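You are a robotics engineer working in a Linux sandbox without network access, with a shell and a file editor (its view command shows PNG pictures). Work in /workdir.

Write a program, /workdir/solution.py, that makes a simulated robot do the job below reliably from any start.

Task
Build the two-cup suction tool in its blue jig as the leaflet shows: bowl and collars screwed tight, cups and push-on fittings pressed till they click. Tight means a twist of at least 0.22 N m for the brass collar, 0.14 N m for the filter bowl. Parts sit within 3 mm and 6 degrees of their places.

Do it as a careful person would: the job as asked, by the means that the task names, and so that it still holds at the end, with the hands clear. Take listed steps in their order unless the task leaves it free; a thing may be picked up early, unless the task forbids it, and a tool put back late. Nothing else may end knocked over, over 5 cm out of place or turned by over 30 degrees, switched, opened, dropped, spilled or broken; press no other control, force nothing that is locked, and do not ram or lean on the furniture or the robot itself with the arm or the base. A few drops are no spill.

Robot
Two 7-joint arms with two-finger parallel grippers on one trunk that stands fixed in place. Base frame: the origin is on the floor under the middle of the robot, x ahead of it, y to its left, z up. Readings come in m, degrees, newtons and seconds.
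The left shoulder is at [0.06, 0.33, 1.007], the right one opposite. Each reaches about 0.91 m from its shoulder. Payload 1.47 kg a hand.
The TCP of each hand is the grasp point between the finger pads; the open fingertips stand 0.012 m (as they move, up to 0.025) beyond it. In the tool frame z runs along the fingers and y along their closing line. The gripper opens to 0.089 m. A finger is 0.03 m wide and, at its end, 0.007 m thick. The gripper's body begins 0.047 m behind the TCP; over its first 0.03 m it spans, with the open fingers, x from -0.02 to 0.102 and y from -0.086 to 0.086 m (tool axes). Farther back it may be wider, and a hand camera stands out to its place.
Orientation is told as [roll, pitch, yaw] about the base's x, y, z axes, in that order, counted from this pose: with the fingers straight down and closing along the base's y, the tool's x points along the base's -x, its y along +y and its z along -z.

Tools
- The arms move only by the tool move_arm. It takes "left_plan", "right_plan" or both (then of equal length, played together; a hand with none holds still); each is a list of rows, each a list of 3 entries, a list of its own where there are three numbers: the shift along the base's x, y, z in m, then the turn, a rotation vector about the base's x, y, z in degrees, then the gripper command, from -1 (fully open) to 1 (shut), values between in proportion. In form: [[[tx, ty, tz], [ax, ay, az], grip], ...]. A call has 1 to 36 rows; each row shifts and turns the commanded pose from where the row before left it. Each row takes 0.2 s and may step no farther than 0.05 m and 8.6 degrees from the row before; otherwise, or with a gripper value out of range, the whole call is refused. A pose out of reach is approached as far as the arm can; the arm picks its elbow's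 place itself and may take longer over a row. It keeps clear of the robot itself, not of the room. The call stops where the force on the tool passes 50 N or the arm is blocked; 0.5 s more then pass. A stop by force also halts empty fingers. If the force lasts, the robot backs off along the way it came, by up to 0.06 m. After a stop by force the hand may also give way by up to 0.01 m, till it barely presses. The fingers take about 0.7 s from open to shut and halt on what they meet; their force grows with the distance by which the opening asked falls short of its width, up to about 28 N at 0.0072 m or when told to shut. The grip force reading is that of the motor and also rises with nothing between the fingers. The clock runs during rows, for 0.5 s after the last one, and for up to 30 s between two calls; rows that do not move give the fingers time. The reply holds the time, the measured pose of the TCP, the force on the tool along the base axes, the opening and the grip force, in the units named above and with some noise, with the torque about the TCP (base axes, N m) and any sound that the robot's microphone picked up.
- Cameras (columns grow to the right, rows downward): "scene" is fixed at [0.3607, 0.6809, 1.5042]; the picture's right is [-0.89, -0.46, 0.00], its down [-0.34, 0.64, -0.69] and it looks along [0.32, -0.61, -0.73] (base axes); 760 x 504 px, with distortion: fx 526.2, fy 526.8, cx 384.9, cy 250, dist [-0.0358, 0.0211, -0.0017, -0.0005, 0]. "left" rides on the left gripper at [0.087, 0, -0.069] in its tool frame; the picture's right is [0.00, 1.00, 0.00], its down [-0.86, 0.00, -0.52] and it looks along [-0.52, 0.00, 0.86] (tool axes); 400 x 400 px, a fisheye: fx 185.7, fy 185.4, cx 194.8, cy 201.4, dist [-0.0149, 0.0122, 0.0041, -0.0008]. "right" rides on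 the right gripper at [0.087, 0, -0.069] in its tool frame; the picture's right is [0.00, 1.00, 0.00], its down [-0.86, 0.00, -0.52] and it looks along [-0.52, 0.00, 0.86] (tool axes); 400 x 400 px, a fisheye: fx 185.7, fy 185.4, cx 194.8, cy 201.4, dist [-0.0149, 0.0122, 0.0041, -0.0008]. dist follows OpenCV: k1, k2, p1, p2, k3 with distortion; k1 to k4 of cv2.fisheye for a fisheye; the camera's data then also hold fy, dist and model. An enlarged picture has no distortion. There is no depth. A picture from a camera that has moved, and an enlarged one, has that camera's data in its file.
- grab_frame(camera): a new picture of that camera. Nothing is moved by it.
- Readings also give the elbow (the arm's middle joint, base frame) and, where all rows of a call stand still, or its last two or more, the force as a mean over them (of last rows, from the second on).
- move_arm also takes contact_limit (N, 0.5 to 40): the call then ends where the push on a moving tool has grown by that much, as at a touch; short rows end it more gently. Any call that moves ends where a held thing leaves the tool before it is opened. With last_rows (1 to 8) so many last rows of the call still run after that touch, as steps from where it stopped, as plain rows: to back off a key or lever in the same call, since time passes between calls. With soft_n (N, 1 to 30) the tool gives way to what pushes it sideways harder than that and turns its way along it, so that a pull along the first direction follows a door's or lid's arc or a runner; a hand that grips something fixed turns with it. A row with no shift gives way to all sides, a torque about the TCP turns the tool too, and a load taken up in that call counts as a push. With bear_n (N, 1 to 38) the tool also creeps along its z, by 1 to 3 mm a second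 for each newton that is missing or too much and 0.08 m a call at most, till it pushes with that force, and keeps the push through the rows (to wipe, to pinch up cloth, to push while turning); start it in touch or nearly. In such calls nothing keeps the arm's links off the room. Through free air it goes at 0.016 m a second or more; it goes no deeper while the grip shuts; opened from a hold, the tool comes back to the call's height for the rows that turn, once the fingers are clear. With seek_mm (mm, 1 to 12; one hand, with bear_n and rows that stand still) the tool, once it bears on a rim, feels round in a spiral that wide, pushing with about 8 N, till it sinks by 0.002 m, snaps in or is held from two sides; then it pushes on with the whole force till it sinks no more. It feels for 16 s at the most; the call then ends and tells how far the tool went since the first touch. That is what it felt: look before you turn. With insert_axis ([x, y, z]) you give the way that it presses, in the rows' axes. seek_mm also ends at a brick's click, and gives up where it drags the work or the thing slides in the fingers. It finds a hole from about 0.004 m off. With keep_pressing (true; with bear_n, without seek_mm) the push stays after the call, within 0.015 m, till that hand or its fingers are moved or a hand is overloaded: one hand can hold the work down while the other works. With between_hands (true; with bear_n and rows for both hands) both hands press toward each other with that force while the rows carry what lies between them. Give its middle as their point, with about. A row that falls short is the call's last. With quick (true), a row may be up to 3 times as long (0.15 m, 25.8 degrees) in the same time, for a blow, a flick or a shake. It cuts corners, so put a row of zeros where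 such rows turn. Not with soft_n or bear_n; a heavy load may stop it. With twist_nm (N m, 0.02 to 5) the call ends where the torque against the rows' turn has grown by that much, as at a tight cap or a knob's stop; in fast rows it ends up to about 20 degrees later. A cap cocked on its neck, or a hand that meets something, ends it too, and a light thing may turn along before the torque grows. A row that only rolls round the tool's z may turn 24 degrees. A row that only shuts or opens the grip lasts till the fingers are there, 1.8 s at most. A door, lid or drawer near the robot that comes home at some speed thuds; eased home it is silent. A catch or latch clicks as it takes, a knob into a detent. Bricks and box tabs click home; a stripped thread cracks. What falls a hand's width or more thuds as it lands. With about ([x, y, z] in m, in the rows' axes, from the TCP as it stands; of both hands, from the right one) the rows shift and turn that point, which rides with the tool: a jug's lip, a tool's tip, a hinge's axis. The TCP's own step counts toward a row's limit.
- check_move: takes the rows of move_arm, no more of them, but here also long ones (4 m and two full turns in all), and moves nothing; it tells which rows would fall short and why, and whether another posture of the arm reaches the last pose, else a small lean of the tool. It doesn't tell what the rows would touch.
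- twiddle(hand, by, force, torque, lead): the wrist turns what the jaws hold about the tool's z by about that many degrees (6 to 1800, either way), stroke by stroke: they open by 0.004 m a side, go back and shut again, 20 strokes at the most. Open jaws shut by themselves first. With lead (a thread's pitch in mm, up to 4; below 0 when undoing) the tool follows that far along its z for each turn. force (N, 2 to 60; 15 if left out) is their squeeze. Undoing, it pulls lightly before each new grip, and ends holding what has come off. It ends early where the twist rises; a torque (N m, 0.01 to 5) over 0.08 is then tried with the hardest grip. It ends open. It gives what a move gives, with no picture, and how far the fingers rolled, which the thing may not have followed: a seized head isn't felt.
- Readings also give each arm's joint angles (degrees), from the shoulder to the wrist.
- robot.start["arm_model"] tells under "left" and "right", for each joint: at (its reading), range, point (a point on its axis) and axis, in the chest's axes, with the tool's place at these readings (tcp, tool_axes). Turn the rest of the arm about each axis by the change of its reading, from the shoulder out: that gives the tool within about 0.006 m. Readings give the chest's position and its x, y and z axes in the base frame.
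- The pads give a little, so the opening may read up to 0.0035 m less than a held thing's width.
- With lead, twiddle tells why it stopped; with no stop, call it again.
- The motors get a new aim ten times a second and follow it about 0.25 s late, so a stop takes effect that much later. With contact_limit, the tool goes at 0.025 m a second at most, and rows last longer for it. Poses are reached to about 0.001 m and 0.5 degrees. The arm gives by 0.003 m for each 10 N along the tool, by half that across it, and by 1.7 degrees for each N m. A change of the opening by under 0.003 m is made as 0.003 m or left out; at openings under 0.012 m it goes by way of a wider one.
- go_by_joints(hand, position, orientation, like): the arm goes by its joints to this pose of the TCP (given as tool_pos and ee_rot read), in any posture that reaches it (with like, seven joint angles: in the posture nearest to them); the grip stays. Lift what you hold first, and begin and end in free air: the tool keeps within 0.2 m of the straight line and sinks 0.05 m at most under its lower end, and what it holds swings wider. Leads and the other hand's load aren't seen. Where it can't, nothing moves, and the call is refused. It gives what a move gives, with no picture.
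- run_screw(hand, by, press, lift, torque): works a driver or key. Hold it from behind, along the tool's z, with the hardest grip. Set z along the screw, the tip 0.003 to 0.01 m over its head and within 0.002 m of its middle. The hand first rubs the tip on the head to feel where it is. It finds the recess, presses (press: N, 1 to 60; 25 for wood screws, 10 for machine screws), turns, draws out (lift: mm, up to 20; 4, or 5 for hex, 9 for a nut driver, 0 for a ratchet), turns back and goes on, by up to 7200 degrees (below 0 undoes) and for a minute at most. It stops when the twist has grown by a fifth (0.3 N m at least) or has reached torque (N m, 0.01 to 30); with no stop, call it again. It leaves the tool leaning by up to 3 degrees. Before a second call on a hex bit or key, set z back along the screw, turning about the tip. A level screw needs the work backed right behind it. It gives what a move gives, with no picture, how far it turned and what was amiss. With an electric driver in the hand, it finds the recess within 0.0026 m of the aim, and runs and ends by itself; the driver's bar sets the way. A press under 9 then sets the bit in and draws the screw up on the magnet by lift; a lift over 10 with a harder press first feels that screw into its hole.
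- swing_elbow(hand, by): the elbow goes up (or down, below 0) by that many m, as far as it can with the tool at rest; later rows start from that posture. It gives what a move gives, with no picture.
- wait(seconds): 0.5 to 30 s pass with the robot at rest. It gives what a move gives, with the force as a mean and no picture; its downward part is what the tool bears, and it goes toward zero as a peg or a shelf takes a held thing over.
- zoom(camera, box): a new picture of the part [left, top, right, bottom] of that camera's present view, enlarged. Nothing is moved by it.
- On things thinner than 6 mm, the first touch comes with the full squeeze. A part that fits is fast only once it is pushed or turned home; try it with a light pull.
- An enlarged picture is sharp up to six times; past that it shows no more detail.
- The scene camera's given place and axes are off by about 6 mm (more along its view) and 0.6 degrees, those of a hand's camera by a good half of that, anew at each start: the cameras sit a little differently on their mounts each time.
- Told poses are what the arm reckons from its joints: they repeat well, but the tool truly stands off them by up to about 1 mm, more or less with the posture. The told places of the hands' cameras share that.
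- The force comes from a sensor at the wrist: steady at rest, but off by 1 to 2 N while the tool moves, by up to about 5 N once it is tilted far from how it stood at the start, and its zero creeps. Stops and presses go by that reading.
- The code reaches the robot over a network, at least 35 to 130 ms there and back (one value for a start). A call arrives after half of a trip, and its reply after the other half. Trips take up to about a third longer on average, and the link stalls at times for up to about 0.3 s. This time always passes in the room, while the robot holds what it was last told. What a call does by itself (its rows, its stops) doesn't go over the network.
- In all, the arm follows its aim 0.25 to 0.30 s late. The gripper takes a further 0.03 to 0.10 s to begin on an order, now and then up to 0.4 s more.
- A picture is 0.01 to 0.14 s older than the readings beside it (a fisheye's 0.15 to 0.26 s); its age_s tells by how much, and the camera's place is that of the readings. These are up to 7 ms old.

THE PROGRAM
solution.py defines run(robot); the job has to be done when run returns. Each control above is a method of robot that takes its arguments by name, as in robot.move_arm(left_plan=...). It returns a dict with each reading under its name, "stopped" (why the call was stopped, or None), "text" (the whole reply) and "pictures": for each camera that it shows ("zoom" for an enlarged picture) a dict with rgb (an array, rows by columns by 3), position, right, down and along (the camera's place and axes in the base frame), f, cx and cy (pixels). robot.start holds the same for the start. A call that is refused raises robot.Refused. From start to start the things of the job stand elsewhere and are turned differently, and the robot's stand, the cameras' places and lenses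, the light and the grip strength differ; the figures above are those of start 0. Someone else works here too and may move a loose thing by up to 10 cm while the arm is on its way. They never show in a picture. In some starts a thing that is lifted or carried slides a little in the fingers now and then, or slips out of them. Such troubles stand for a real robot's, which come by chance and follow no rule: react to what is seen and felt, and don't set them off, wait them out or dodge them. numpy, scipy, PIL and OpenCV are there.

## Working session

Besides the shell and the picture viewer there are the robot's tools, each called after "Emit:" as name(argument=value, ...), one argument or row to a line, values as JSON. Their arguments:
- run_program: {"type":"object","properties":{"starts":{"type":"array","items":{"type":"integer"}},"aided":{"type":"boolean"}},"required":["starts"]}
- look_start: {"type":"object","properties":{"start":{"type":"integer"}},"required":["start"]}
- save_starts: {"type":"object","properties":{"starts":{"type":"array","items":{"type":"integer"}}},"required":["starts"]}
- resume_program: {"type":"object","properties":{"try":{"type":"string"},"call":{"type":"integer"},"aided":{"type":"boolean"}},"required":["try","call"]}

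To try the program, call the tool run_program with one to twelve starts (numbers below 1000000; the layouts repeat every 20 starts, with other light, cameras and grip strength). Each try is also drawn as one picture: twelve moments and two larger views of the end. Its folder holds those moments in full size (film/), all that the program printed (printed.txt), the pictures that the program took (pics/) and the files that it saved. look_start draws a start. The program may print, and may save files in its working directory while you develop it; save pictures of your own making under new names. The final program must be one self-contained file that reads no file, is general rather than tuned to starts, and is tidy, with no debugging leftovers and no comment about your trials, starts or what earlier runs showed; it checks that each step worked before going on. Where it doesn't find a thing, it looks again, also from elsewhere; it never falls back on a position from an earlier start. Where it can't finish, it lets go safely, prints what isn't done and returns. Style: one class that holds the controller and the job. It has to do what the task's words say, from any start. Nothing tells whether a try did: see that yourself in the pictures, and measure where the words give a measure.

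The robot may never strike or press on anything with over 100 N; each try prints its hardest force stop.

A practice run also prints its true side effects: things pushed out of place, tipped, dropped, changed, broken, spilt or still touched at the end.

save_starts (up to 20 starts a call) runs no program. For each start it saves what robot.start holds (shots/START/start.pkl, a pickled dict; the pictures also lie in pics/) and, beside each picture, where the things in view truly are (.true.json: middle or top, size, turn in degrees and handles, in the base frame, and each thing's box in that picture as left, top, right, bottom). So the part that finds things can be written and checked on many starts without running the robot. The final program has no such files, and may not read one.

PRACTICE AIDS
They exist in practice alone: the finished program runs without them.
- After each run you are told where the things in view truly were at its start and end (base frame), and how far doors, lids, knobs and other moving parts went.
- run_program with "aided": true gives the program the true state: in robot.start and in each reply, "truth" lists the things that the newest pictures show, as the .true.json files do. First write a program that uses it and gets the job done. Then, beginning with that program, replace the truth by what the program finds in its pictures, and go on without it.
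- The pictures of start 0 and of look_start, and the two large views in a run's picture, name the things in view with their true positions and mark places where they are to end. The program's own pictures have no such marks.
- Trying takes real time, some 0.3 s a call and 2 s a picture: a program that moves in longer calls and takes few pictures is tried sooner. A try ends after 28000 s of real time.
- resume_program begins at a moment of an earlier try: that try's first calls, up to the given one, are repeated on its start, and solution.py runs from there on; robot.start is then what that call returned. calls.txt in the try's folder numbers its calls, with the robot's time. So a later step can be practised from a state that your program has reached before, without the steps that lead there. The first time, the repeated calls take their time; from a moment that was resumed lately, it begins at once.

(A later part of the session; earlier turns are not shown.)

```bash
cd /workdir/dev; wc -l src/*; cat src/p8_job.py
```

```text
   232 src/p0_head.py
   259 src/p0b_kinds.py
   367 src/p1_motion.py
   103 src/p2_vision.py
    56 src/p3_look.py
   100 src/p4_find.py
   195 src/p5_parts.py
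   281 src/p6_plan.py
   395 src/p7_act.py
   271 src/p8_job.py
    22 src/x_chaos.py
    17 src/x_collect.py
    10 src/x_e1.py
     8 src/x_e2.py
    20 src/x_e3.py
    12 src/x_e4.py
    68 src/x_log.py
     5 src/x_peek.py
    21 src/x_res.py
     3 src/x_run.py
  2445 total

    # ---- the job

    def get_bearings(self):
        """Finds the jig, the leaflet and the table's edge, and how both hand cameras sit."""
        for hand in HANDS * 2:
            with suppress(self.robot.Refused):
                self.park(hand)
        stances = (("left", 0.70, 0.06), ("right", 0.70, 0.0), ("left", 0.62, 0.28), ("right", 0.62, -0.2))
        for hand, x, y in stances:
            point = np.array([x, y, self.table.z])
            if self.look_down(hand, point, 0.46):
                overview = self.zoom(hand, self.square(point, 0.42))
                self.jig = self.jig or self.find_jig(overview)
                self.leaflet = self.jig and self.find_leaflet(overview)
                if self.leaflet:
                    break
        if self.jig is None:
            raise RuntimeError("the jig is not to be seen")
        self.table.front = self.find_front(overview)
        self.table.wall = self.jig.position[1] - WALL
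        for hand in sorted(HANDS, key=lambda hand: hand != overview.hand):
            self.calibrate(hand)
            if hand == overview.hand:
                self.table.front = self.find_front(self.corrected(overview, self.arms[hand].eye))
                self.leaflet = self.find_leaflet(overview) or self.leaflet
            list(self.survey(hand))

    def nearest_first(self, point):
        """The empty hands, the one nearer to a point first."""
        hands = [hand for hand in HANDS if self.arms[hand].load is None]
        return sorted(hands, key=lambda hand: np.linalg.norm(point - self.arms[hand].shoulder))

    def look_at(self, point, hands=None, bearings=(150, 180, 210)):
        """Takes in the table round a point from above, with the nearer hand if it can; tells the view."""
        point = np.append(point[:2], self.table.z)
        for hand in hands or self.nearest_first(point):
            if self.look_down(hand, point, 0.36, bearings):
                view = self.zoom(hand, self.square(point, 0.17))
                self.take_in(view)
                return view
        return None

    def survey(self, hand, offset=0.0, bearings=(150, 180, 210)):
        """Takes in a hand's half of the table, view by view."""
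        side = 1 if hand == "left" else -1
        for x, y in ((0.09, 0.13), (0.09, 0.42), (-0.14, 0.42), (-0.14, 0.14)):
            yield self.look_at(self.jig.position + (x, side * (y + offset), 0), [hand], bearings)

    def round_jig(self):
        """Takes in both halves of the jig, and the table beside them, from several sides."""
        for along, bearings in product((0.08, -0.08), ((20, 35), (325, 340), *FLANKS)):
            point = self.jig.position + self.jig.axes @ (0, along, -0.04)
            hand = self.nearest_first(point)[0]
            if self.look_aslant(hand, point, bearings):
                view = self.zoom(hand, self.square(point, 0.11))
                self.take_in(view)
                yield view

    def choose(self, sites):
        """A loose part for one of a step's open sites, and that site."""
        wanted = [site for site in sites if site.foot is None]
        parts = sorted((part for part in self.loose if part.kind == wanted[0].kind), key=lambda part: -part.weight)
        parts = sorted(parts[:len(wanted)], key=lambda part: -(part.position @ self.jig.axes[:, 1]))
        if len(parts) == len(wanted):
            pairs = list(zip(parts, wanted))
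        else:
            pairs = list(product(parts, wanted))
        return sorted(pairs, key=lambda pair: np.linalg.norm(pair[0].position - self.on_bar(pair[1], 0).position))

    def missing(self):
        """The kinds of which fewer parts are known than there are."""
        known = [body.kind for body in self.loose + self.mounted()]
        return [kind for kind, count in COUNTS.items() if known.count(kind) < count]

    def check_pins(self, kind):
        """Looks whether a part has dropped onto the pin that it is due on."""
        for site in next(sites for sites in self.steps if not all(site.done for site in sites)):
            if site.kind == kind and site.foot is None and kind in self.missing():
                site.foot, share, level = site.rest, 0.0, None
                with suppress(RuntimeError, self.robot.Refused):
                    share, level = self.examine(self.nearest_first(self.on_bar(site, 0).position)[0], site, FLANKS)
                site.foot = level if share > 0.55 else None

    def hunting_views(self, kind):
        """Looks round where a part was last seen, at the pins, all over the table and round the jig."""
        near, self.last_seen = self.last_seen, None
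        if near is not None:
            yield self.look_at(near)
            yield self.check_pins(kind)
        for hand in HANDS:
            yield from self.survey(hand)
        if near is None:
            yield self.check_pins(kind)
        yield from self.round_jig()
        for (offset, bearings), hand in product(((-0.12, (60, 90, 270, 300)), (0.08, (30, 330))), HANDS):
            yield from self.survey(hand, offset, bearings)

    def hunt(self, kind):
        """Looks for a part till it is found; tells whether it was."""
        sightings = []
        for view in self.hunting_views(kind):
            if view and kind in self.missing():
                self.search_jig(view, kind, sightings)
            if kind not in self.missing():
                return True
        self.sought.add(kind)
        return False

    def advance(self, sites):
        """Does the next thing that a step of the leaflet needs."""
        for site in sites:
            if site.foot is not None and not site.done:
                if site.twist:
                    self.screw(site)
                elif site.click and self.clicked:
                    site.foot = site.seat
                elif site.click or site.foot > site.seat:
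                    self.press(site)
                site.done, self.clicked = site.foot == site.seat, False
                return
        for kind in COUNTS:
            if kind in self.missing() and kind not in self.sought and self.hunt(kind):
                return
        self.look_ahead()
        for part in [part for part in self.loose if part.urgency]:
            site = next((site for later in self.steps for site in later
                         if site.kind == part.kind and not site.done), None)
            move = site and self.relocation(part, site)
            part.urgency = part.urgency - 1 if move else 0
            if move:
                return self.transfer(move, site)
        pairs = self.choose(sites)
        for part, site in pairs:
            move = self.next_move(part, site)
            if move:
                return self.transfer(move, site)
        if pairs:
            self.look_at(pairs[0][0].position)
            raise RuntimeError(f"no hand can take the {sites[0].kind}")
        if not self.hunt(sites[0].kind):
            raise RuntimeError(f"no loose {sites[0].kind} is to be seen")

    def transfer(self, move, site):
        """Takes or shoves a part to another spot on the table, or takes it to its site."""
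        self.last_seen = middle(move.part)
        self.note("move", move.hand, move.part.kind, move.pose, move.way if hasattr(move, "way") else move.goal.pose, move.cost)
        if not (self.shove(move) if hasattr(move, "way") else self.pick(move)):
            self.shunned.append((move.hand, move.pose))
        elif hasattr(move, "way"):
            return
        elif hasattr(move.goal, "result"):
            self.put_down(move)
        else:
            self.fit_on(move, site)

    def free_hands(self, site):
        """Backs the hands off after a trouble, and puts down what they still hold."""
        for hand, arm in self.arms.items():
            if arm.parked:
                continue
            if arm.load is not None and not self.holding(hand):
                arm.load, self.last_seen = None, self.tool(hand)[0]
            if arm.load is None and self.holding(hand):
                self.let_go(hand, 0.02)
            for _ in range(3):
                if self.clearance(self.pose(hand)[None], self.outline(hand))[0] < 0.012:
                    self.rise(hand, 0.05)
            if arm.load is not None:
                self.unload(hand, site)

    def unload(self, hand, site):
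        """Puts a held part down on a good spot or, where the arm gets to none, right below the hand."""
        arm = self.arms[hand]
        for _ in range(3):
            arm.move.held, arm.move.cost = arm.load, 0.0
            if self.staging_move([arm.move], site) and self.travel(hand, raised(arm.move.goal.pose, LIFT), must=False):
                return self.put_down(arm.move)
            self.shunned.append(self.errand)
        return self.leave(hand)

    def leave(self, hand):
        """Lets what a hand may hold straight down till it rests on something, and lets go of it."""
        if self.arms[hand].load is not None:
            self.last_seen = self.tool(hand)[0]
            self.lower(hand, self.table.z, 0.003)
            self.let_go(hand, 0.014)
            self.rise(hand)

    def recover(self, sites):
        """Gets ready to try again in another way, with a new look at a part that is half mounted."""
        self.shunned += [self.errand] if self.errand else []
        self.free_hands(sites[0])
        for site in sites:
            if site.foot is not None and not site.done:
                self.inspect(self.errand[0], site)

    def carry_out(self, sites):
        """Works at a step of the leaflet till it is done, through troubles."""
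        troubles, troubled, self.shunned = 0, False, []
        for _ in range(45):
            try:
                if troubled:
                    self.recover(sites)
                troubled = False
                self.advance(sites)
            except (RuntimeError, self.robot.Refused) as trouble:
                self.note("TROUBLE", trouble)
                troubles, troubled = troubles + 1, True
                if troubles > 7:
                    raise
                print(f"Trying again, as {trouble}.")
            if all(site.done for site in sites):
                return
        raise RuntimeError(f"the {sites[0].kind} keeps getting away")

    def unseated(self, hand):
        """Whether the bar, as a hand last saw it, lies farther from its seat in the jig than its play allows."""
        return np.linalg.norm(self.arms[hand].seat - self.arms[hand].jig.position) > 0.004

    def reseat(self, site):
        """Takes the tool by a mounted part and draws it toward its seat in the jig."""
        stroke = self.stroke(site)
        if stroke is None:
            return
        hand, width = stroke.hand, stroke.grasp.width
        pose = self.come_down(hand, site, stroke.poses[len(stroke.poses) // 2], width + 0.02)
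        miss = self.arms[hand].seat - self.jig.position
        if self.unseated(hand) and self.line(hand, pose, 0.005, contact_limit=6):
            self.grip(hand, width - KINDS[site.kind].squeeze)
            for _ in range(15):
                if (pose[:3] + miss - self.tool(hand)[0]) @ miss > 0 and self.felt(hand)[0] @ unit(miss) > -11:
                    self.shift(hand, 0.002 * unit(miss))
            self.grip(hand, width + 0.02)
        self.rise(hand)

    def check_seat(self):
        """Looks whether the bar still lies in its seat, and brings it back if not."""
        for site in [*self.steps[-1], *self.steps[-1], None]:
            hand = self.errand[0]
            if self.look_aslant(hand, self.jig.position, (150, 180, 210)):
                self.check_bar(self.zoom(hand, self.square(self.jig.position, 0.08)))
            if not self.unseated(hand):
                return
            if site is None:
                raise RuntimeError("the bar does not lie in its seat in the jig")
            self.reseat(site)

    def withdraw(self):
        """Puts down what the hands may hold and brings them clear, as far as that can be done."""
        for action, subject in [(self.free_hands, self.steps[0][0]), *product((self.leave, self.park), HANDS)]:
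            try:
                action(subject)
            except Exception as trouble:
                print(f"While withdrawing: {trouble}.")

    def build(self):
        """Does the whole job; whatever goes wrong, it withdraws and tells what is left undone."""
        try:
            if self.jig is None:
                self.get_bearings()
            for sites in self.steps:
                if not all(site.done for site in sites):
                    self.carry_out(sites)
            self.check_seat()
            verdict = "The suction tool is built."
        except Exception as trouble:
            undone = [site.kind for sites in self.steps for site in sites if not site.done]
            verdict = f"Giving up: {trouble}. Not done: {', '.join(undone + ['the check of the whole'])}."
        self.withdraw()
        print(verdict)
```

```bash
cd /workdir; sed -n '/^78[0-9] /,$p' runs/069_start153/notes.txt | cut -c1-200 | head -90
```

```text
781 1315 sink True -0.5 [0.3 0.1 1.8]
784 1317 inspect cup 0.853 1.506
784 1317 advance cup 1
788 1321 bar 940 [-0.133 -0.341  0.602  0.     0.     0.   ] 0.765
788 1321 barerr [-1.3 -0.8]
792 1328 sink False 1.184 [0.1 0.3 1.2]
793 1328 bear [-0.2  0.2  0. ] [ 0.5   -0.4    2.699]
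794 1329 bear [-0.2  0.  -0.1] [0.001 0.7   4.999]
795 1330 bear [-0.3 -0.3 -0.2] [-0.599 -0.5    6.499]
796 1331 bear [-0.2 -0.4 -0.3] [-0.199  0.2    9.099]
797 1332 bear [-0.3 -0.3 -0.3] [ 0.301 -0.5   11.198]
799 1333 bear [-0.2  0.3 -0.1] [ 0.1   -0.7    2.799]
800 1334 bear [-0.3  0.2 -0.2] [0.    0.3   4.999]
801 1335 bear [-0.2 -0.9 -0.7] [-0.9   -0.5    7.299]
802 1336 bear [ 0.  -0.7 -0.8] [-0.499 -1.201  9.399]
803 1336 bear [-0.5 -2.  -1.3] [ 0.201 -1.601 10.998]
804 1337 bear [-0.6 -2.1 -1.4] [-0.399 -2.9   12.398]
805 1338 bear [-0.5 -2.  -1.6] [ 0.101 -3.701 14.198]
806 1339 bear [-0.4 -2.  -1.8] [-0.799 -3.901 16.298]
807 1340 bear [-0.1 -1.3 -2.5] [ 0.802 -3.601 16.997]
808 1340 bear [ 0.  -1.2 -2.8] [-1.798 -2.601 19.997]
809 1341 bear [-0.2 -1.1 -2.9] [ 0.202 -3.001 21.196]
810 1342 bear [-0.2 -1.  -3. ] [-1.198 -2.501 23.996]
811 1343 bear [-0.2 -1.  -3. ] [ 0.302 -2.501 24.495]
812 1344 bear [ 0.  -1.2 -3.2] [-0.897 -1.702 26.895]
813 1345 bear [-0.1 -1.2 -3.3] [-0.997 -2.702 28.795]
814 1345 bear [-0.2 -1.2 -3.4] [-0.497 -1.802 31.194]
815 1345 STOP stopped in row 4 (left hand): the arm was blocked; the commanded pose is now the measured one
816 1347 STOP stopped in row 1 (left hand): the held thing left the tool; the commanded pose is now the measured one
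817 1350 TROUBLE the cup did not click
818 1350 inspect cup 0.878 1.384
818 1350 advance cup 1
822 1354 bar 933 [0.283 0.028 0.616 0.    0.    0.   ] 0.853
822 1354 barerr [-1.  -0.8]
826 1360 sink False 0.784 [ 0.003 -0.003  1.598]
827 1361 bear [-0.3  0.2 -0.1] [ 0.104 -0.403  2.898]
828 1362 bear [-0.2  0.2 -0.2] [-0.096 -0.203  4.797]
829 1363 bear [-0.2 -0.1 -0.3] [0.205 0.397 6.598]
830 1364 bear [-0.3 -0.5 -0.5] [ 0.706 -0.404  8.998]
831 1364 bear [-0.1 -1.1 -0.9] [-0.294 -1.204 10.497]
832 1365 bear [-0.1 -1.3 -1.1] [ 0.407 -1.805 11.796]
833 1366 bear [ 0.1 -1.6 -1.4] [ 0.008 -1.905 13.597]
834 1367 bear [ 0.  -1.5 -1.4] [ 0.709 -2.706 15.796]
835 1368 bear [ 0.3 -1.7 -1.5] [ 0.109 -2.706 17.796]
836 1368 bear [ 0.3 -1.7 -1.6] [ 0.91  -2.506 19.897]
837 1369 bear [ 0.1 -1.5 -1.7] [ 0.911 -2.906 22.197]
838 1370 bear [ 0.2 -1.5 -1.9] [ 0.511 -2.906 22.996]
839 1370 HEARD ['heard: snap']
839 1371 bear [ 0.2 -1.5 -3. ] [ 0.411 -3.106 24.297]
840 1371 STOP stopped in row 3 (left hand): the held thing left the tool; the commanded pose is now the measured one
841 1374 advance cup 1
841 1374 move right cup [  0.702  -0.294   0.768 180.     10.   ] [  0.678  -0.086   0.914 180.     10.   ] 0.086
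853 1396 sight [-0.075  0.     0.   ]
854 1396 slide [-2  0  3  0  0  0] 1.0
854 1396 load cup [0.365 1.011 0.173 0.    0.673 0.   ] 0.526
854 1396 inhand 103 [-0.   0.4 -0.2] 0
855 1396 bar 389 [ 0.177 -0.162 -0.128  0.     0.     0.   ] 0.956
855 1396 barerr [0.5 0.6]
862 1406 sink True -0.339 [-0.6 -0.3  1.2]
865 1408 inspect cup 0.829 1.704
865 1408 advance cup 0
869 1412 bar 878 [0.178 0.131 0.788 0.    0.    0.   ] 0.875
869 1412 barerr [0.7 0.7]
873 1418 sink False 1.984 [0.5   0.1   1.401]
874 1419 bear [ 0.   0.  -0.1] [-0.3   -0.1    3.101]
875 1420 bear [-0.2 -0.1 -0.1] [0.899 0.299 4.904]
876 1421 bear [-0.2 -0.1 -0.1] [0.598 0.199 7.404]
877 1422 bear [-0.1 -0.1 -0.2] [-0.102 -0.001  9.404]
878 1422 bear [-0.1  0.  -0.3] [-1.202 -0.401 11.704]
880 1424 bear [0.  0.1 0. ] [ 0.3   -0.1    3.001]
881 1425 bear [-0.1  0.   0. ] [1.199 0.399 4.904]
882 1426 bear [ 0.1  0.1 -0.1] [-1.401 -0.7    7.502]
883 1427 bear [ 0.   0.1 -0.1] [-0.502 -0.401  9.604]
884 1427 bear [-0.2 -0.1 -0.1] [ 0.997  0.199 11.307]
885 1428 bear [-0.2 -0.1 -0.2] [ 0.396 -0.001 13.308]
886 1429 bear [-0.1 -0.1 -0.2] [-0.504 -0.401 15.408]
887 1430 bear [-0.1  0.  -0.3] [-1.804 -0.901 17.808]
888 1431 bear [-0.1 -0.1 -0.3] [-0.905 -0.702 19.61 ]
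889 1431 bear [-0.3 -0.3 -0.4] [ 0.695 -0.603 20.913]
890 1432 bear [ 0.  -0.7 -0.9] [-0.105 -0.803 22.815]
891 1433 bear [ 0.1 -0.7 -1.1] [-0.806 -1.304 25.016]
892 1433 HEARD ['heard: snap']
892 1434 bear [-0.6 -1.5 -1.7] [-0.706 -1.204 26.716]
893 1434 STOP stopped in row 3 (right hand): the held thing left the tool; the commanded pose is now the measured one
897 1440 bar 940 [-0.173  0.064  0.183  0.     0.     0.   ] 0.927
897 1440 barerr [0.6 0.7]
```

```bash
cd /workdir/dev; cat src/p7_act.py
```

```text
    # ---- handling: picking up, putting down, fitting, pressing and screwing

    def lower(self, hand, level, pace=0.0015):
        """Lets the tool down to a height or till it touches; tells whether it met nothing."""
        return self.shift(hand, min(level - self.pose(hand)[2], 0) * UP, pace, contact_limit=5)

    def hover(self, hand, pose, opening):
        """Brings an empty hand above a pose, its fingers at an opening."""
        narrower = opening < self.width(hand)
        if narrower:
            self.grip(hand, opening)
        self.travel(hand, raised(pose, HOVER, self.way_out(pose)))
        self.arms[hand].way = self.way_out(pose)
        if not narrower:
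            self.grip(hand, opening)

    def rise(self, hand, height=HOVER):
        """Lifts a hand the way it came; an empty one goes on when the fingers only leave what they touched."""
        goal = raised(self.pose(hand), height, self.arms[hand].way)
        while not self.line(hand, goal, 0.02):
            if self.arms[hand].load is not None or "left the tool" not in self.now["stopped"]:
                raise RuntimeError(f"the {hand} hand was stopped as it rose: {self.now['stopped']}")

    def bear_down(self, hand, most, enough):
        """Presses straight down, a little harder each time, up to a force or till it is enough.

        The arm's give would take the tool outward; it is kept over its spot as by a soft spring.
        The robot lets off after a call that leaves it far behind its aim, so the end is one long push.
        """
        start = self.tool(hand)[0]
        aim, inward = start, unit((self.arms[hand].shoulder - start) * (1, 1, 0))
        while not enough() and self.felt(hand)[0, 2] < most and aim[2] > start[2] - 0.05:
            place, force = self.tool(hand)[0], self.felt(hand)[0]
            nudge = (0.7 * (start - place) + force / 3000) * (1, 1, 0) + 0.002 * (0.2 * inward - UP)
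            if place[2] - aim[2] > 0.027:
                nudge = (aim - place) * (most / max(force[2], most / 2) - 1)
            if not self.shift(hand, nudge, 0.003):
                return
            aim = aim + nudge
            self.note("bear", (self.tool(hand)[0] - start) / MM, self.felt(hand)[0])
        self.shift(hand, self.tool(hand)[0] - aim, 0.01)

    def holding(self, hand):
        arm = self.arms[hand]
        return self.width(hand) > arm.opening + 0.0015 and self.now[hand + "_finger_force"] > 4

    def check_grip(self, hand):
        if not self.holding(hand):
            raise RuntimeError(f"the {self.arms[hand].load.kind} has left the fingers")

    def clasp(self, hand, kind, width, slack=0.0):
        """Shuts the fingers on a part, and checks that they hold something of its width, or less by a slack."""
        self.grip(hand, width - slack - KINDS[kind].squeeze)
        if not self.holding(hand) or not -0.004 - slack < self.width(hand) + KINDS[kind].give - width < 0.004:
            self.grip(hand, width + 0.012)
            raise RuntimeError(f"the fingers did not close on the {kind}")

    def look_again(self, move):
        """Looks at a part from above; tells by how much it has turned, or None if it no longer lies as planned."""
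        part, planned = move.part, copy(move.part)
        self.hover(move.hand, move.pose, move.opening)
        if not self.on_bench(part):
            return 0.0
        part.weight = 0.0
        self.take_in(self.zoom(move.hand, self.square(middle(part), 0.06)))
        if not any(part is other for other in self.loose) or part.kind != planned.kind:
            return None
        if np.abs(part.axes[2]) @ np.abs(planned.axes[2]) < 0.9 or upright(part) != upright(planned):
            return None
        if on_round_end(part):
            return 0.0
        axis = np.abs(planned.axes.T @ attitude(move.pose)[:, 1]).argmax()
        twist = wrap(2 * (heading(part.axes[:, axis]) - heading(planned.axes[:, axis]))) / 2
        return twist if abs(twist) < 15 else None

    def on_bench(self, part):
        """Whether a loose part rests on the table, not on the jig."""
        return middle(part)[2] - lift_of(part.kind, part.axes[2]) < self.table.z + 0.005

    def pick(self, move):
        """Lifts a part; tells whether it still lay as planned."""
        hand, part, twist = move.hand, move.part, self.look_again(move)
        if twist is None:
            return False
        grasp = pinch(part, move.pose[3] + twist, move.pose[4], move.tipping, move.offset)
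        flipped = not KINDS[part.kind].either_way and abs(grasp.normal[2] - move.normal[2]) > 0.5
        if flipped or not np.isfinite(self.crowding(grasp.pose, move.opening, [part])):
            return False
        others = [other for other in self.loose if other is not part]
        self.line(hand, raised(grasp.pose, 0.05, self.arms[hand].way))
        self.line(hand, grasp.pose, 0.005, contact_limit=6)
        if self.pose(hand)[2] > grasp.pose[2] + 0.003:
            self.rise(hand)
            raise RuntimeError(f"the fingers met something on their way down to the {part.kind}")
        self.loose = others
        self.clasp(hand, part.kind, grasp.width, grasp.width - slimmest(part.kind) if move.skew else 0)
        self.arms[hand].load, self.arms[hand].move, move.normal = in_hand(part, *self.tool(hand)), move, grasp.normal
        self.rise(hand, LIFT if self.on_bench(part) else HOVER)
        return True

    def shove(self, move):
        """Pushes a part along with the shut fingers; tells whether it lay as planned and has moved."""
        hand, part, before = move.hand, move.part, middle(move.part)
        twist = self.look_again(move)
        pose, end = (raised(pose, 1, middle(part) - before) for pose in (move.pose, move.end))
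        if twist is None or not np.isfinite(self.crowding(pose, move.opening, [part])):
            return False
        self.line(hand, raised(pose, 0.04, self.arms[hand].way))
        if self.line(hand, pose, 0.005, contact_limit=5):
            self.line(hand, end, 0.004, contact_limit=10)
            self.shift(hand, -min((self.pose(hand) - pose)[:3] @ unit(move.way), GAP) * unit(move.way))
        self.rise(hand)
        part.weight = 0.0
        self.look_at(before + move.way)
        return all(np.linalg.norm(middle(other) - before) > 0.01 for other in self.loose)

    def round_load(self, hand):
        """Points round the held part, with room for it to have slid."""
        part = in_room(self.arms[hand].load, *self.tool(hand))
        return np.vstack([skin(solid, 0.02) for solid in solids_of(part, margin=0.01)])

    def check_load(self, hand, view):
        """Measures in a picture how the part sits in the fingers; tells whether it has slid far."""
        arm = self.arms[hand]
        self.check_grip(hand)
        body, axes = in_room(arm.load, *view.tool), view.tool[1]
        pivot = middle(body)

        def where(edge, change):
            return pixels(view, moved(edge.points, change, pivot, axes))

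        edge = self.edges(view, solids_of(body, "look"))
        blunt = Record(view=view, normals=edge.normals * view.f * MM / np.linalg.norm(pivot - view.position) / 3)
        scores = self.contrast(blunt, pixels(view, edge.points + (SLIDES[:, :3] * MM @ axes.T)[:, None])).mean(1)
        sizes = np.linalg.norm(SLIDES, axis=1)
        best = (scores * (1 - sizes / 200)).argmax()
        self.note("slide", SLIDES[best], scores[best] / scores[sizes < 4.1].max())
        if scores[best] > 1.24 * scores[sizes < 4.1].max():
            arm.load = in_hand(shifted(body, SLIDES[best], pivot, axes), *view.tool)
            return True
        start = self.search(edge, where, np.array([(x, y, 0, 0, 0, 0) for x, y in product(range(-4, 5), (-1, 0, 1))]))
        change, share = self.fit([edge], where, [3, 1.5, 0.3, 0, 1, 0], start, (3, 2, 2, 1.5))
        self.note("load", body.kind, change, share)
        trust = 1 if share > 0.55 and np.linalg.norm(change) > 2.5 else 0.4 * (share > 0.45)
        arm.load = in_hand(shifted(body, trust * change, pivot, axes), *view.tool)
        return False

    def check_bar(self, view):
        """Measures in a picture where the bar is as its hand sees it."""
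        load, parts = self.arms[view.hand].load, self.mounted()
        solids = solids_of(self.jig, "look") + [s for part in parts for s in solids_of(part, "look")]
        others = placed(STAND, self.jig.position, self.jig.axes)
        others += [] if load is None else solids_of(in_room(load, *view.tool), margin=0.001)

        def where(edge, change):
            return pixels(view, moved(edge.points, change, self.jig.position))

        edge = self.edges(view, solids, others)
        starts = [self.search(edge, where, np.pad(grid(span, 0.8, 2), ((0, 0), (0, 4)))) for span in (0, 1.6, 4, 8)]
        change, share = max((self.fit([edge], where, [3, 3, 0.2, 0, 0, 0], start, (3, 2, 2, 1.5))
                             for start in np.unique(starts, axis=0)), key=lambda fitted: fitted[1])
        self.note("bar", len(edge.points), change, share)
        if share > 0.5:
            self.jig = self.arms[view.hand].jig = shifted(self.jig, change * (1, 1, 0, 0, 0, 0), self.jig.position)

    def put_down(self, move):
        """Sets the held part on the table; one that was leaning falls over and has to be found anew."""
        hand, arm, normal, yaw = move.hand, self.arms[move.hand], move.normal, move.goal.pose[3]
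        point = np.append(middle(move.goal.result)[:2], self.table.z)
        self.travel(hand, raised(setting(arm.load, normal, point, [yaw])[0], LIFT))
        self.check_load(hand, self.zoom(hand, self.round_load(hand)))
        pose = setting(arm.load, normal, point, [yaw])[0]
        if self.line(hand, raised(pose, 0.004), 0.003, contact_limit=5):
            self.lower(hand, pose[2] - 0.025, 0.001)
        self.check_grip(hand)
        short = self.pose(hand)[2] - pose[2]
        part = in_room(arm.load, *self.tool(hand))
        part.position, part.weight, part.urgency = part.position - short * UP, 0.0, 0
        if short > 0.018:
            arm.load = in_hand(part, *self.tool(hand))
            self.rise(hand)
            raise RuntimeError(f"the {part.kind} touches down too early: it has slid or something is in the way")
        self.let_go(hand, 0.014)
        self.loose, self.last_seen = self.loose + ([] if leans(part) else [part]), middle(part)
        self.rise(hand)

    def let_go(self, hand, spare):
        arm = self.arms[hand]
        self.grip(hand, (self.width(hand) if arm.load is None else arm.move.width) + spare)
        arm.load = None

    def sight(self, hand, site, above):
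        """Looks at the held part and at its pin, from a pose just short of the pin."""
        load, axes = self.arms[hand].load, attitude(above)
        pin = drum(7, (-6, 0))
        pin.centre += self.on_bar(site, site.entry if site.kind != "bowl" else 0.009).position
        before = [up * UP + far * turn([0, 0, angle]) @ (-1, 0, 0)
                  for up, angle, far in product((0, 0.02), (0, 30, -30), (0.075, 0.055))]
        backed = [0.01 * UP - far * axes[:, 2] for far in (0.03, 0.045, 0.06, 0.08)] + [0.06 * UP]
        for step in before + backed:
            pose, eye = above + np.append(step, (0, 0)), above[:3] + step + axes @ CAMERA_AT
            solids = solids_of(in_room(load, pose[:3], axes), margin=0.002)
            solids += placed(hand_solids(self.width(hand))[5:], pose[:3], axes)
            ahead = unit(pin.centre - eye) @ axes @ CAMERA_AXES[:, 2] > 0.7
            seen = ahead and not hidden(skin(pin, 0.007), eye, solids).any()
            if (seen or step is backed[-1]) and self.clearance(pose[None], self.outline(hand))[0] > 0.008:
                if self.travel(hand, pose, must=False):
                    break
        else:
            raise RuntimeError(f"the {hand} arm cannot bring the {site.kind} over its place")
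        self.note("sight", step)
        if self.check_load(hand, self.zoom(hand, self.round_load(hand))):
            raise RuntimeError(f"the {site.kind} has slid in the fingers")
        corners = np.vstack([self.square(pin.centre, 0.025), self.square(pin.centre - 0.02 * UP, 0.025)])
        self.check_bar(self.zoom(hand, corners))

    def aim(self, hand, point):
        """Brings the middle of the held part over a point, at its present height."""
        for _ in range(3):
            miss = (point - middle(in_room(self.arms[hand].load, *self.tool(hand)))) * (1, 1, 0)
            if np.linalg.norm(miss) < 0.0002:
                break
            self.shift(hand, miss)

    def sink(self, hand, level, entry):
        """Lowers a held part over a pin, with a gentle push where it catches; tells how much is left."""
        stages = ((entry - 0.004, 0.0012), (level + 0.003, 0.005), (level - 0.002, 0.0012))
        while True:
            free = all(self.lower(hand, stop, pace) for stop, pace in stages if stop < self.pose(hand)[2])
            caught = self.pose(hand)[2]
            self.note("sink", free, (caught - level) / MM, self.felt(hand)[0])
            if free or caught < level + 0.001:
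                break
            self.bear_down(hand, 10, lambda: self.pose(hand)[2] < max(caught - 0.003, level))
            if self.pose(hand)[2] > caught - 0.002:
                break
        return self.pose(hand)[2] - level

    def fit_on(self, move, site):
        """Lets the held part down on its pin and leaves it there."""
        hand, arm, yaw = move.hand, self.arms[move.hand], move.goal.pose[3]
        depth = site.entry - site.rest
        clear, top = depth + 0.007, depth

        def goal():
            return setting(arm.load, move.normal, self.on_bar(site, site.rest).position, [yaw])[0]

        self.sight(hand, site, raised(goal(), clear))
        self.travel(hand, raised(goal(), clear))
        self.tare(hand)
        self.clicked = False
        for offset in PECKS:
            self.aim(hand, self.on_bar(site, 0).position + offset)
            left = self.sink(hand, goal()[2] + move.goal.drop, goal()[2] + depth)
            self.check_grip(hand)
            top = max(top, left + move.goal.drop)
            if left < max(top - site.bite - move.goal.drop, 0.0017):
                break
            self.shift(hand, (goal()[2] + top + 0.003 - self.pose(hand)[2]) * UP, 0.005)
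        else:
            raise RuntimeError(f"the {site.kind} does not go over its pin")
        self.let_go(hand, 0.012)
        site.foot = site.rest
        self.rise(hand, max(HOVER, clear + 0.006))
        if not (site.click and self.clicked):
            self.inspect(hand, site)

    def come_down(self, hand, site, pose, opening):
        """Brings the open fingers over a mounted part, corrected by a look at it; tells the new pose."""
        before = self.on_bar(site, site.foot)
        self.hover(hand, pose, opening)
        self.check_bar(self.zoom(hand, self.square(middle(before), 0.04)))
        pose = pose + np.append(self.on_bar(site, site.foot).position - before.position, (0, 0))
        self.line(hand, raised(pose, 0.03))
        self.tare(hand)
        return pose

    def press(self, site):
        """Presses a part down with the fingertips: a push fit till it clicks, another part gently."""
        push = self.push(site)
        if push is None:
            raise RuntimeError(f"no hand can press the {site.kind}")
        hand, pose = push.hand, self.come_down(push.hand, site, push.pose, site.tips)
        level = pose[2] + site.rest - site.foot
        self.line(hand, raised(pose, 0.004), 0.005, contact_limit=5)
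        self.sink(hand, level, pose[2])
        if site.click:
            self.bear_down(hand, 43, lambda: self.clicked or self.pose(hand)[2] < level - 0.012)
        self.rise(hand)
        if site.click and not self.clicked:
            raise RuntimeError(f"the {site.kind} did not click")
        site.foot = site.seat
        if not site.click:
            self.inspect(hand, site)

    def screw(self, site):
        """Turns a threaded part down, stroke by stroke, till it takes the twist.

        It turns fast under the robot's guard, and in small steps once that has felt a twist.
        """
        stroke = self.stroke(site)
        if stroke is None:
            raise RuntimeError(f"no hand can turn the {site.kind}")
        hand, width, first, last = stroke.hand, stroke.grasp.width, stroke.poses[0, 3], stroke.poses[-1, 3]
        self.come_down(hand, site, raised(stroke.poses[0], site.foot - site.rest), width + 0.012)
        axis, lead = self.on_bar(site, 0).position, (site.rest - site.seat) / site.run
        idle, twists, wary = [], [], 0

        def twist():
            force, torque = self.felt(hand)
            return torque[2] + np.cross(self.tool(hand)[0] - axis, force)[2]

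        def tight():
            return len(twists) > 2 and np.mean(twists[-3:]) > site.twist

        for _ in range(int((site.run + 540) / (first - last)) + 2):
            yaws = np.linspace(self.pose(hand)[3], first, int(abs(first - self.pose(hand)[3]) / 8) + 2)[1:]
            poses = setting(stroke.grasp.held, UP, axis + site.foot * UP, yaws)
            if not (self.move(hand, poses) if idle else self.line(hand, poses[-1], 0.005, contact_limit=6)):
                raise RuntimeError(f"the fingers met something beside the {site.kind}")
            idle = idle[-5:] + [twist()]
            self.clasp(hand, site.kind, width)
            seating = -0.0005 * UP
            while self.pose(hand)[3] > last + 2.5 and not tight():
                yaw, give = self.pose(hand)[3], self.felt(hand)[0] * (1, 1, 0) / 9000
                axis += give
                pace = 2 if wary else 4 if site.foot < site.seat + 150 * lead else 8
                count = 1 if wary else int(np.ceil(min(yaw - last, 140) / pace))
                pace = min(pace, (yaw - last) / count)
                rows = [((give + seating) / count - pace * lead * UP, -pace * UP)] * count
                about = ((axis - self.tool(hand)[0]) * (1, 1, 0)).tolist()
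                free = self.play(hand, rows, about=about, **({} if wary else {"twist_nm": 0.13}))
                self.arms[hand].yaw, seating = yaw - count * pace / 2, 0 * UP
                site.foot = max(site.foot - (yaw - self.pose(hand)[3]) * lead, site.seat)
                twists = twists + [twist() - np.mean(idle)] if wary else []
                wary = 6 if not free or np.mean(twists[-3:] or 0) > 0.06 else max(wary - 1, 0)
                self.note("turn", self.pose(hand)[3], (site.foot - site.seat) / lead, twist() - np.mean(idle), self.felt(hand)[0], free)
            self.grip(hand, width + 0.012)
            idle.append(twist())
            if tight():
                break
        self.rise(hand)
        if not tight():
            raise RuntimeError(f"the {site.kind} does not come tight")
        print(f"The {site.kind} is tight at {np.mean(twists[-3:]):.2f} N m.")
        early, site.foot = site.foot > site.seat + 0.002, site.seat
        if early:
            self.inspect(hand, site)

    def measure(self, view, site):
        """The share of a mounted part's edges that a picture shows, and the height of its foot there."""
        others = solids_of(self.jig, "look") + [s for other in self.mounted([site]) for s in solids_of(other, "look")]
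        spread, found = [0.7, 0.7, 2, 0, 0, 2 * (not KINDS[site.kind].round)], [(0.0, site.foot)]

        def where(edge, change):
            return pixels(view, moved(edge.points, change, middle(part)))

        for level in np.arange(site.foot, site.entry + 0.003, 0.002):
            part = self.on_bar(site, level)
            edge = self.edges(view, solids_of(part, "look"), others)
            if len(edge.points) > 30:
                change, share = self.fit([edge], where, spread, reaches=(4, 3, 2, 1.5))
                share -= 0.04 * np.linalg.norm(change[:2]) + 0.15 * (level > site.foot)
                found.append((share, level + change[2] * MM))
        return max(found)

    def examine(self, hand, site, stances):
        """The best share of a mounted part's edges that looks from some sides show, and the height of its foot."""
        part, looks = self.on_bar(site, site.foot), [(0.0, site.foot)]
        corners = np.vstack([self.square(part.position, 0.035), self.square(part.position + 0.04 * UP, 0.03)])
        for bearings in stances:
            if bearings is None or self.look_aslant(hand, middle(part), bearings):
                view = self.zoom(hand, corners)
                if bearings:
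                    self.check_bar(view)
                looks.append(self.measure(view, site))
                share, level = looks[-1]
                self.note("inspect", site.kind, share, (level - site.foot) / MM)
                if share > 0.53 and level < site.foot + 0.003:
                    return share, site.foot
        share, level = max(looks)
        return share, level if level > site.foot + 0.003 else site.foot

    def inspect(self, hand, site):
        """Looks whether a part sits on its pin as low as it should; in doubt, also from other sides."""
        part, (share, level) = self.on_bar(site, site.foot), self.examine(hand, site, (None, *FLANKS))
        if share > 0.42:
            site.foot = level
        elif site.foot >= site.rest:
            site.foot, self.last_seen = None, part.position
            if site.entry - site.rest < 0.04:
                part.weight, part.urgency = 0.0, 1
                self.loose.append(part)
            raise RuntimeError(f"the {site.kind} does not sit well on its pin")
```

```bash
cd /workdir/dev; cat src/p0b_kinds.py
```

```text
def stack(paint, radius, low, high, below=0.0, above=0.0, x=0, y=0):
    """A cylinder with chamfers at its lower and upper ends, in mm."""
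    solids, middle = [drum(radius, (low + below, high - above), paint, x, y)], (low + high) / 2
    if below:
        solids.append(drum(radius - below, (low, middle), paint, x, y))
    if above:
        solids.append(drum(radius - above, (middle, high), paint, x, y))
    return solids


def bore(radius, *levels, x=0):
    """The rims of a hole."""
    return [drum(radius, (level, level), "hole", x) for level in levels]


def part(look, hull, **traits):
    """A kind of part: how it looks, the room that it takes and how it is handled."""
    height = max(solid.centre[2] + solid.half[2] for solid in hull)
    return Record(**{"look": look, "hull": hull, "height": height, "girth": 2 * hull[0].half[:2],
                     "round": hull[0].round, "either_way": False, "marks": [look[0].paint],
                     "squeeze": 0.01, "give": 0.001, **traits})


def tube(paint, radius, height, chamfer, hole, **traits):
    """A kind of part that is the same at both ends."""
    look = stack(paint, radius, 0, height, chamfer, chamfer) + bore(hole, 0, height)
    return part(look, [drum(radius, (0, height))], either_way=True, **traits)


BAR = ([box((-20, 20), (-147, 147), (-9.2, -0.8), "black"), drum(17.9, (0, 1.5), "steel", y=60)]
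       + stack("steel", 13.3, 1.5, 9, 0, 0.8, y=60) + stack("steel", 4, 9, 23, 0, 1.2, y=60)
       + stack("brass", 5, 0, 10.5, 0, 1.5)
       + [s for x in (-10, 10) for s in stack("brass", 3, 0, 10.3, 0, 1.2, x, -60)]
       + [s for y in (-125, 125) for s in stack("steel", 5, 0, 78.5, y=y) + stack("steel", 4, 78.5, 91, 0, 1.2, y=y)])
STAND = [box((-44, 44), (-169, 169), (-66, -58), "steel"), drum(31.5, (-52, -44), "steel"),
         drum(18, (-44, -10), "black")]
STAND += [box((-26.5, 26.5), (126 * side, 154 * side), (-58, -1), "blue") for side in (-1, 1)]
SCREWS = [drum(4, (-58, -55), x=x, y=y) for x in (-36, 36) for y in (-161, 161)]
KINDS = {
    "jig": Record(look=BAR, hull=BAR + STAND + SCREWS),
    "filter": tube("cream", 9, 30, 0.8, 4.9),
    "bush": tube("white", 13, 16, 0, 6.1),
    "spring": part([drum(9.6, (1.5, 22.5), "green")] + bore(6.1, 1.5, 22.5), [drum(9.8, (0, 24))], either_way=True),
    "sleeve": tube("black", 12, 26, 0.8, 5.8),
    "collar": tube("brass", 21, 12, 1, 6.3),
    "bowl": part([drum(17.2, (0, 12), "dark")] + stack("clear", 17, 12, 44, 0, 3) + bore(15.2, 0),
                 [drum(17.5, (0, 44))], marks=["dark", "clear"]),
    "sensor": part([drum(12, (0, 10), "steel")] + stack("yellow", 12, 10, 36, 0, 2) + bore(5, 0),
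                   [drum(12, (0, 36))], marks=["yellow"]),
    "silencer": part([drum(9, (0, 8.3), "brass")] + stack("orange", 9, 8.3, 28, 0, 3) + bore(4, 0),
                     [drum(9, (0, 28))], marks=["orange"]),
    "ejector": part([box((-19, 19), (-13, 13), (0, 26), "blue"), drum(4, (26, 35), "brass")]
                    + bore(3, 0, x=-10) + bore(3, 0, x=10),
                    [box((-19, 19), (-13, 13), (0, 26)), drum(4, (26, 35))]),
    "cup": part([drum(27, (7.3, 8.3), "red"), drum(18.7, (0, 7.8), "red"), drum(22, (7.8, 23.5), "red"),
                 drum(27, (23, 24), "red"), drum(25.4, (24, 24), "inner"), drum(18, (16.1, 16.1), "inner"),
                 drum(4.2, (14.2, 14.2), "inner")] + bore(4.3, 0),
                [drum(27, (0, 24))], squeeze=0.017, give=0.014),
}
SHEET = [box((-1, 1), (-210, 210), (0, 297), axes=turn([0, lean, 0]), origin=(x, 0, 0))
         for x, lean in ((0, 30), (297, -30))]
KINDS["leaflet"] = Record(hull=SHEET + [box((0, 297), (-210, 210), (0, 1))])
COUNTS = {"filter": 1, "bowl": 1, "sensor": 1, "ejector": 1, "silencer": 1,
          "bush": 2, "spring": 2, "sleeve": 2, "collar": 2, "cup": 2}


def step(kind, along, entry, rest, seat, bite=None, tips=12, click=False, twist=None, run=None):
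    """A part's place along the bar, and the heights of its foot: at the pin's tip, let down, and home.

    It is safe on its pin once it has sunk by the bite, and is pressed with the fingertips so far
    apart. A thread runs for about so many degrees and is tightened to a twist in N m.
    """
    return Record(kind=kind, along=along * MM, entry=entry * MM, rest=rest * MM, seat=seat * MM,
                  bite=(bite or min((entry - rest) / 2, 22)) * MM, tips=tips * MM, click=click,
                  twist=twist, run=run, foot=None, done=False)


def leaflet_steps():
    """The leaflet's steps in their order, each with the places that it fills."""
    steps = [[step("filter", 60, 23, 9, 9)], [step("bowl", 60, 39, 7, 2.2, bite=32, twist=0.19, run=1070)],
             [step("sensor", 0, 10.5, 1.2, 0, tips=0, click=True)],
             [step("ejector", -60, 10.3, 1.2, 0, tips=13, click=True)],
             [step("silencer", -60, 35, 27.2, 26, tips=0, click=True)]]
    stems = [("bush", 0, 0, {}), ("spring", 16, 16, {}), ("sleeve", 40, 40, {}),
             ("collar", 75.2, 66, {"twist": 0.29, "run": 2250}), ("cup", 79.2, 78, {"tips": 39, "click": True})]
    return steps + [[step(kind, y, 91, rest, seat, **how) for y in (125, -125)] for kind, rest, seat, how in stems]


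TILTS = (0, 10, 20, 30, 40, -15, -30)
STEEP_TILTS = range(-40, 65, 5)
FLANKS = ((100, 120, 140), (220, 240, 260))
SKEWS = (0, -15, 15, -30, 30, 45)
BY_CORNER = (1, 1)
OFFSETS = [*product((0, -0.007, 0.007), (0, 0.55, 1)), BY_CORNER]
TIPPING_TILTS = (45, 55, 60, -45, -35, -30)
PECKS = [np.zeros(3)] + [far * turn([0, 0, angle])[0] for far, count in ((0.0018, 6), (0.0036, 9))
                         for angle in np.arange(count) * 360 / count]
SLIDES = np.array([(x, 0, z, 0, 0, 0) for x, z in product(range(-20, 21), range(-4, 21)) if z <= 4 or x >= -2])
FLIPPED = np.radians(115)
HOVER = 0.07
LIFT = 0.022
GAP = 0.004
PAD = 0.0155
BENCH = 0.64
WALL = 0.74
ELBOW_ROOM = 0.175
BAR_TOP = 0.066
PLATE_TOP = 0.008
HUES = np.array([[1 / 3, 1 / 3, 1 / 3], [1, 0, -1], [-0.5, 1, -0.5]]).T

# Each paint's brightness, red against blue and green against both, as logarithms of its ratio
# to the table's colour: their middles, then their spreads.
PAINTS = {
    "table": ((-0.04, 0.00, 0.00), (0.13, 0.022, 0.013)),
    "black": ((-0.8, 0.00, -0.01), (0.3, 0.03, 0.017)),
    "dark": ((-0.72, -0.02, -0.02), (0.25, 0.035, 0.02)),
    "steel": ((0.15, -0.01, -0.01), (0.4, 0.03, 0.016)),
    "clear": ((0.00, -0.08, 0.02), (0.18, 0.033, 0.015)),
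    "white": ((0.25, 0.055, 0.008), (0.28, 0.025, 0.012)),
    "cream": ((0.00, 0.29, 0.075), (0.35, 0.06, 0.02)),
    "brass": ((0.00, 0.68, 0.16), (0.45, 0.17, 0.04)),
    "orange": ((-0.46, 0.82, 0.06), (0.16, 0.15, 0.035)),
    "yellow": ((-0.18, 1.28, 0.45), (0.22, 0.3, 0.13)),
    "ochre": ((-0.65, 0.88, 0.26), (0.18, 0.15, 0.05)),
    "red": ((-0.57, 0.82, -0.36), (0.25, 0.17, 0.08)),
    "green": ((-0.52, -0.18, 0.47), (0.3, 0.09, 0.15)),
    "blue": ((-0.25, -0.70, 0.00), (0.3, 0.17, 0.045)),
}
# How paints look in a glare or in the shade.
ALSO_LOOKS = (("steel", "white"), ("clear", "white"), ("brass", "white"), ("brass", "cream"), ("yellow", "ochre"))


def middle(body):
    return body.position + body.axes[:, 2] * KINDS[body.kind].height / 2


def solids_of(body, which="hull", margin=0.0):
    return placed(getattr(KINDS[body.kind], which), body.position, body.axes, margin)


def resting(kind, axes, point):
    """A part that rests in a given attitude with its middle above a point."""
    position = point + lift_of(kind, axes[2]) * UP - axes[:, 2] * KINDS[kind].height / 2
    return Record(kind=kind, position=position, axes=axes)


def postures(kind):
    """The attitudes in which a part can rest on the table, grouped by the face that is down."""
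    known = KINDS[kind]
    ends = [np.eye(3)] if known.either_way else [np.eye(3), turn([180, 0, 0])]
    sides = [turn([90, 0, 0])] if known.round else [turn([90, 0, 0]), turn([0, 90, 0])]
    half, whole = ([turn([0, 0, yaw]) for yaw in range(0, span, 15)] for span in (180, 360))
    return ([[spin @ end for spin in (half[:1] if known.round else half)] for end in ends]
            + [[spin @ side for spin in (half if known.either_way else whole)] for side in sides])


def slopes(kind):
    """The attitudes in which a flat, round part can lean on something, grouped by their slope."""
    known = KINDS[kind]
    angles = (25, 45, 65, 115, 135, 155)[:3 if known.either_way else 6] if known.girth.min() > 2 * known.height else ()
    return [[turn([0, 0, yaw]) @ turn([angle, 0, 0]) for yaw in range(0, 360, 20)] for angle in angles]


def lift_of(kind, normal):
    """The height of a resting part's middle, when a direction in its own axes points up."""
    known = KINDS[kind]
    return np.abs(normal) @ [*known.girth, known.height] / 2


def slimmest(kind):
    return min(*KINDS[kind].girth, KINDS[kind].height)


def upright(body):
    return body.axes[2, 2] > 0.97 or (KINDS[body.kind].either_way and body.axes[2, 2] < -0.97)


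def on_round_end(body):
    return KINDS[body.kind].round and abs(body.axes[2, 2]) > 0.97


def leans(body):
    return 0.25 < abs(body.axes[2, 2]) <= 0.97


def in_hand(body, position, axes):
    """A body in the axes of a tool whose fingers have centred it."""
    held = Record(kind=body.kind, position=(body.position - position) @ axes, axes=axes.T @ body.axes)
    held.position[1] -= middle(held)[1]
    return held


def in_room(held, position, axes):
    return Record(kind=held.kind, position=position + axes @ held.position, axes=axes @ held.axes)


def setting(held, normal, points, yaws):
    """The poses at which a held part rests on points, a direction in its own axes pointing up."""
    up = held.axes @ normal
    poses = np.zeros((len(yaws), 5))
    poses[:, 3], poses[:, 4] = yaws, np.degrees(np.arctan2(up[0], -up[2]))
    poses[:, :3] = points + lift_of(held.kind, normal) * UP - attitude(poses) @ middle(held)
    return poses


def touching(point, tips, yaws, tilts):
    """The poses at which the fingertips, so far apart, bear from above on a point."""
    poses = np.array([(0, 0, 0, yaw, tilt) for yaw in yaws for tilt in tilts], float).reshape(-1, 5)
    edge = np.outer(-np.sign(poses[:, 4]), (PAD, 0, 0)) + (0, 0, fingertip(tips))
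    poses[:, :3] = point - (attitude(poses) @ edge[..., None])[..., 0]
    return poses


def behind(points, way, yaw, tilt, share):
    """The pose at which the shut fingers stand ready to shove a part's points, down to a share of its height."""
    low, high, across = points[:, 2].min(), points[:, 2].max(), np.cross(UP, way)
    fingers = hand_points(0) @ attitude(np.array([0, 0, 0, yaw, tilt])).T
    level = low + share * (high - low) - fingers[:, 2].min()
    fingers = fingers[fingers[:, 2] + level < high + 0.003]
    lead = fingers[fingers @ way > (fingers @ way).max() - 0.002].mean(0)
    place = way * ((points @ way).min() - (fingers @ way).max() - GAP) + across * ((points.mean(0) - lead) @ across)
    return np.array([*place[:2], level, yaw, tilt])


def pinch(body, yaw, tilt, tipping=False, offset=(0, 0)):
    """How the hand takes a resting part from a side: to carry it as it is, or to tip it over.

    The pads reach as far over the part as keeps them off its support, before and after. Where
    there is no room for that, they stand off (so far ahead, and a share of the way up to the
    shallowest grip) or hold it by their corners.
    """
    block = solids_of(body)[0]
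    pose, side = np.array([0, 0, 0, yaw, tilt], float), np.sign(tilt) or 1
    ahead, across, _ = attitude(pose * (1, 1, 1, 1, 0)).T
    standing = on_round_end(body)
    length, width = (2 * (block.half[0] if standing else np.abs(way @ block.axes) @ block.half)
                     for way in (ahead, across))
    if abs(across @ body.axes[:, 2]) > 0.5:
        block.centre = middle(body)
        width += (KINDS[body.kind].height - 2 * block.half[2]) * abs(across @ body.axes[:, 2])
    height = 2 * np.abs(block.axes[2]) @ block.half
    sine, cosine, tip = abs(np.sin(np.radians(tilt))), np.cos(np.radians(tilt)), fingertip(width)
    if tipping:
        forward, low = length / 2 - max(0.0025, length - 0.036) - PAD * cosine, max(0.0015, height - 0.034)
    else:
        forward = PAD * (cosine - 1 + abs(tilt) / 45)
        low = max(0.002, height - 0.02) if standing or not block.round else 0.002
    highest = height / 2 - 0.004 if block.round and not standing else height - 0.007
    forward, low = forward + offset[0], low + offset[1] * (highest - low)
    if offset == BY_CORNER:
        forward, low = PAD * cosine - 0.003, max(height - 0.009, 0.002)
    pose[:3] = (block.centre + side * (forward - tip * sine) * ahead
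                + (low - height / 2 + PAD * sine + tip * cosine) * UP)
    return Record(pose=pose, width=width, tipping=tipping, offset=offset, held=in_hand(body, pose[:3], attitude(pose)),
                  normal=(-side * ahead if tipping else UP) @ body.axes)
```

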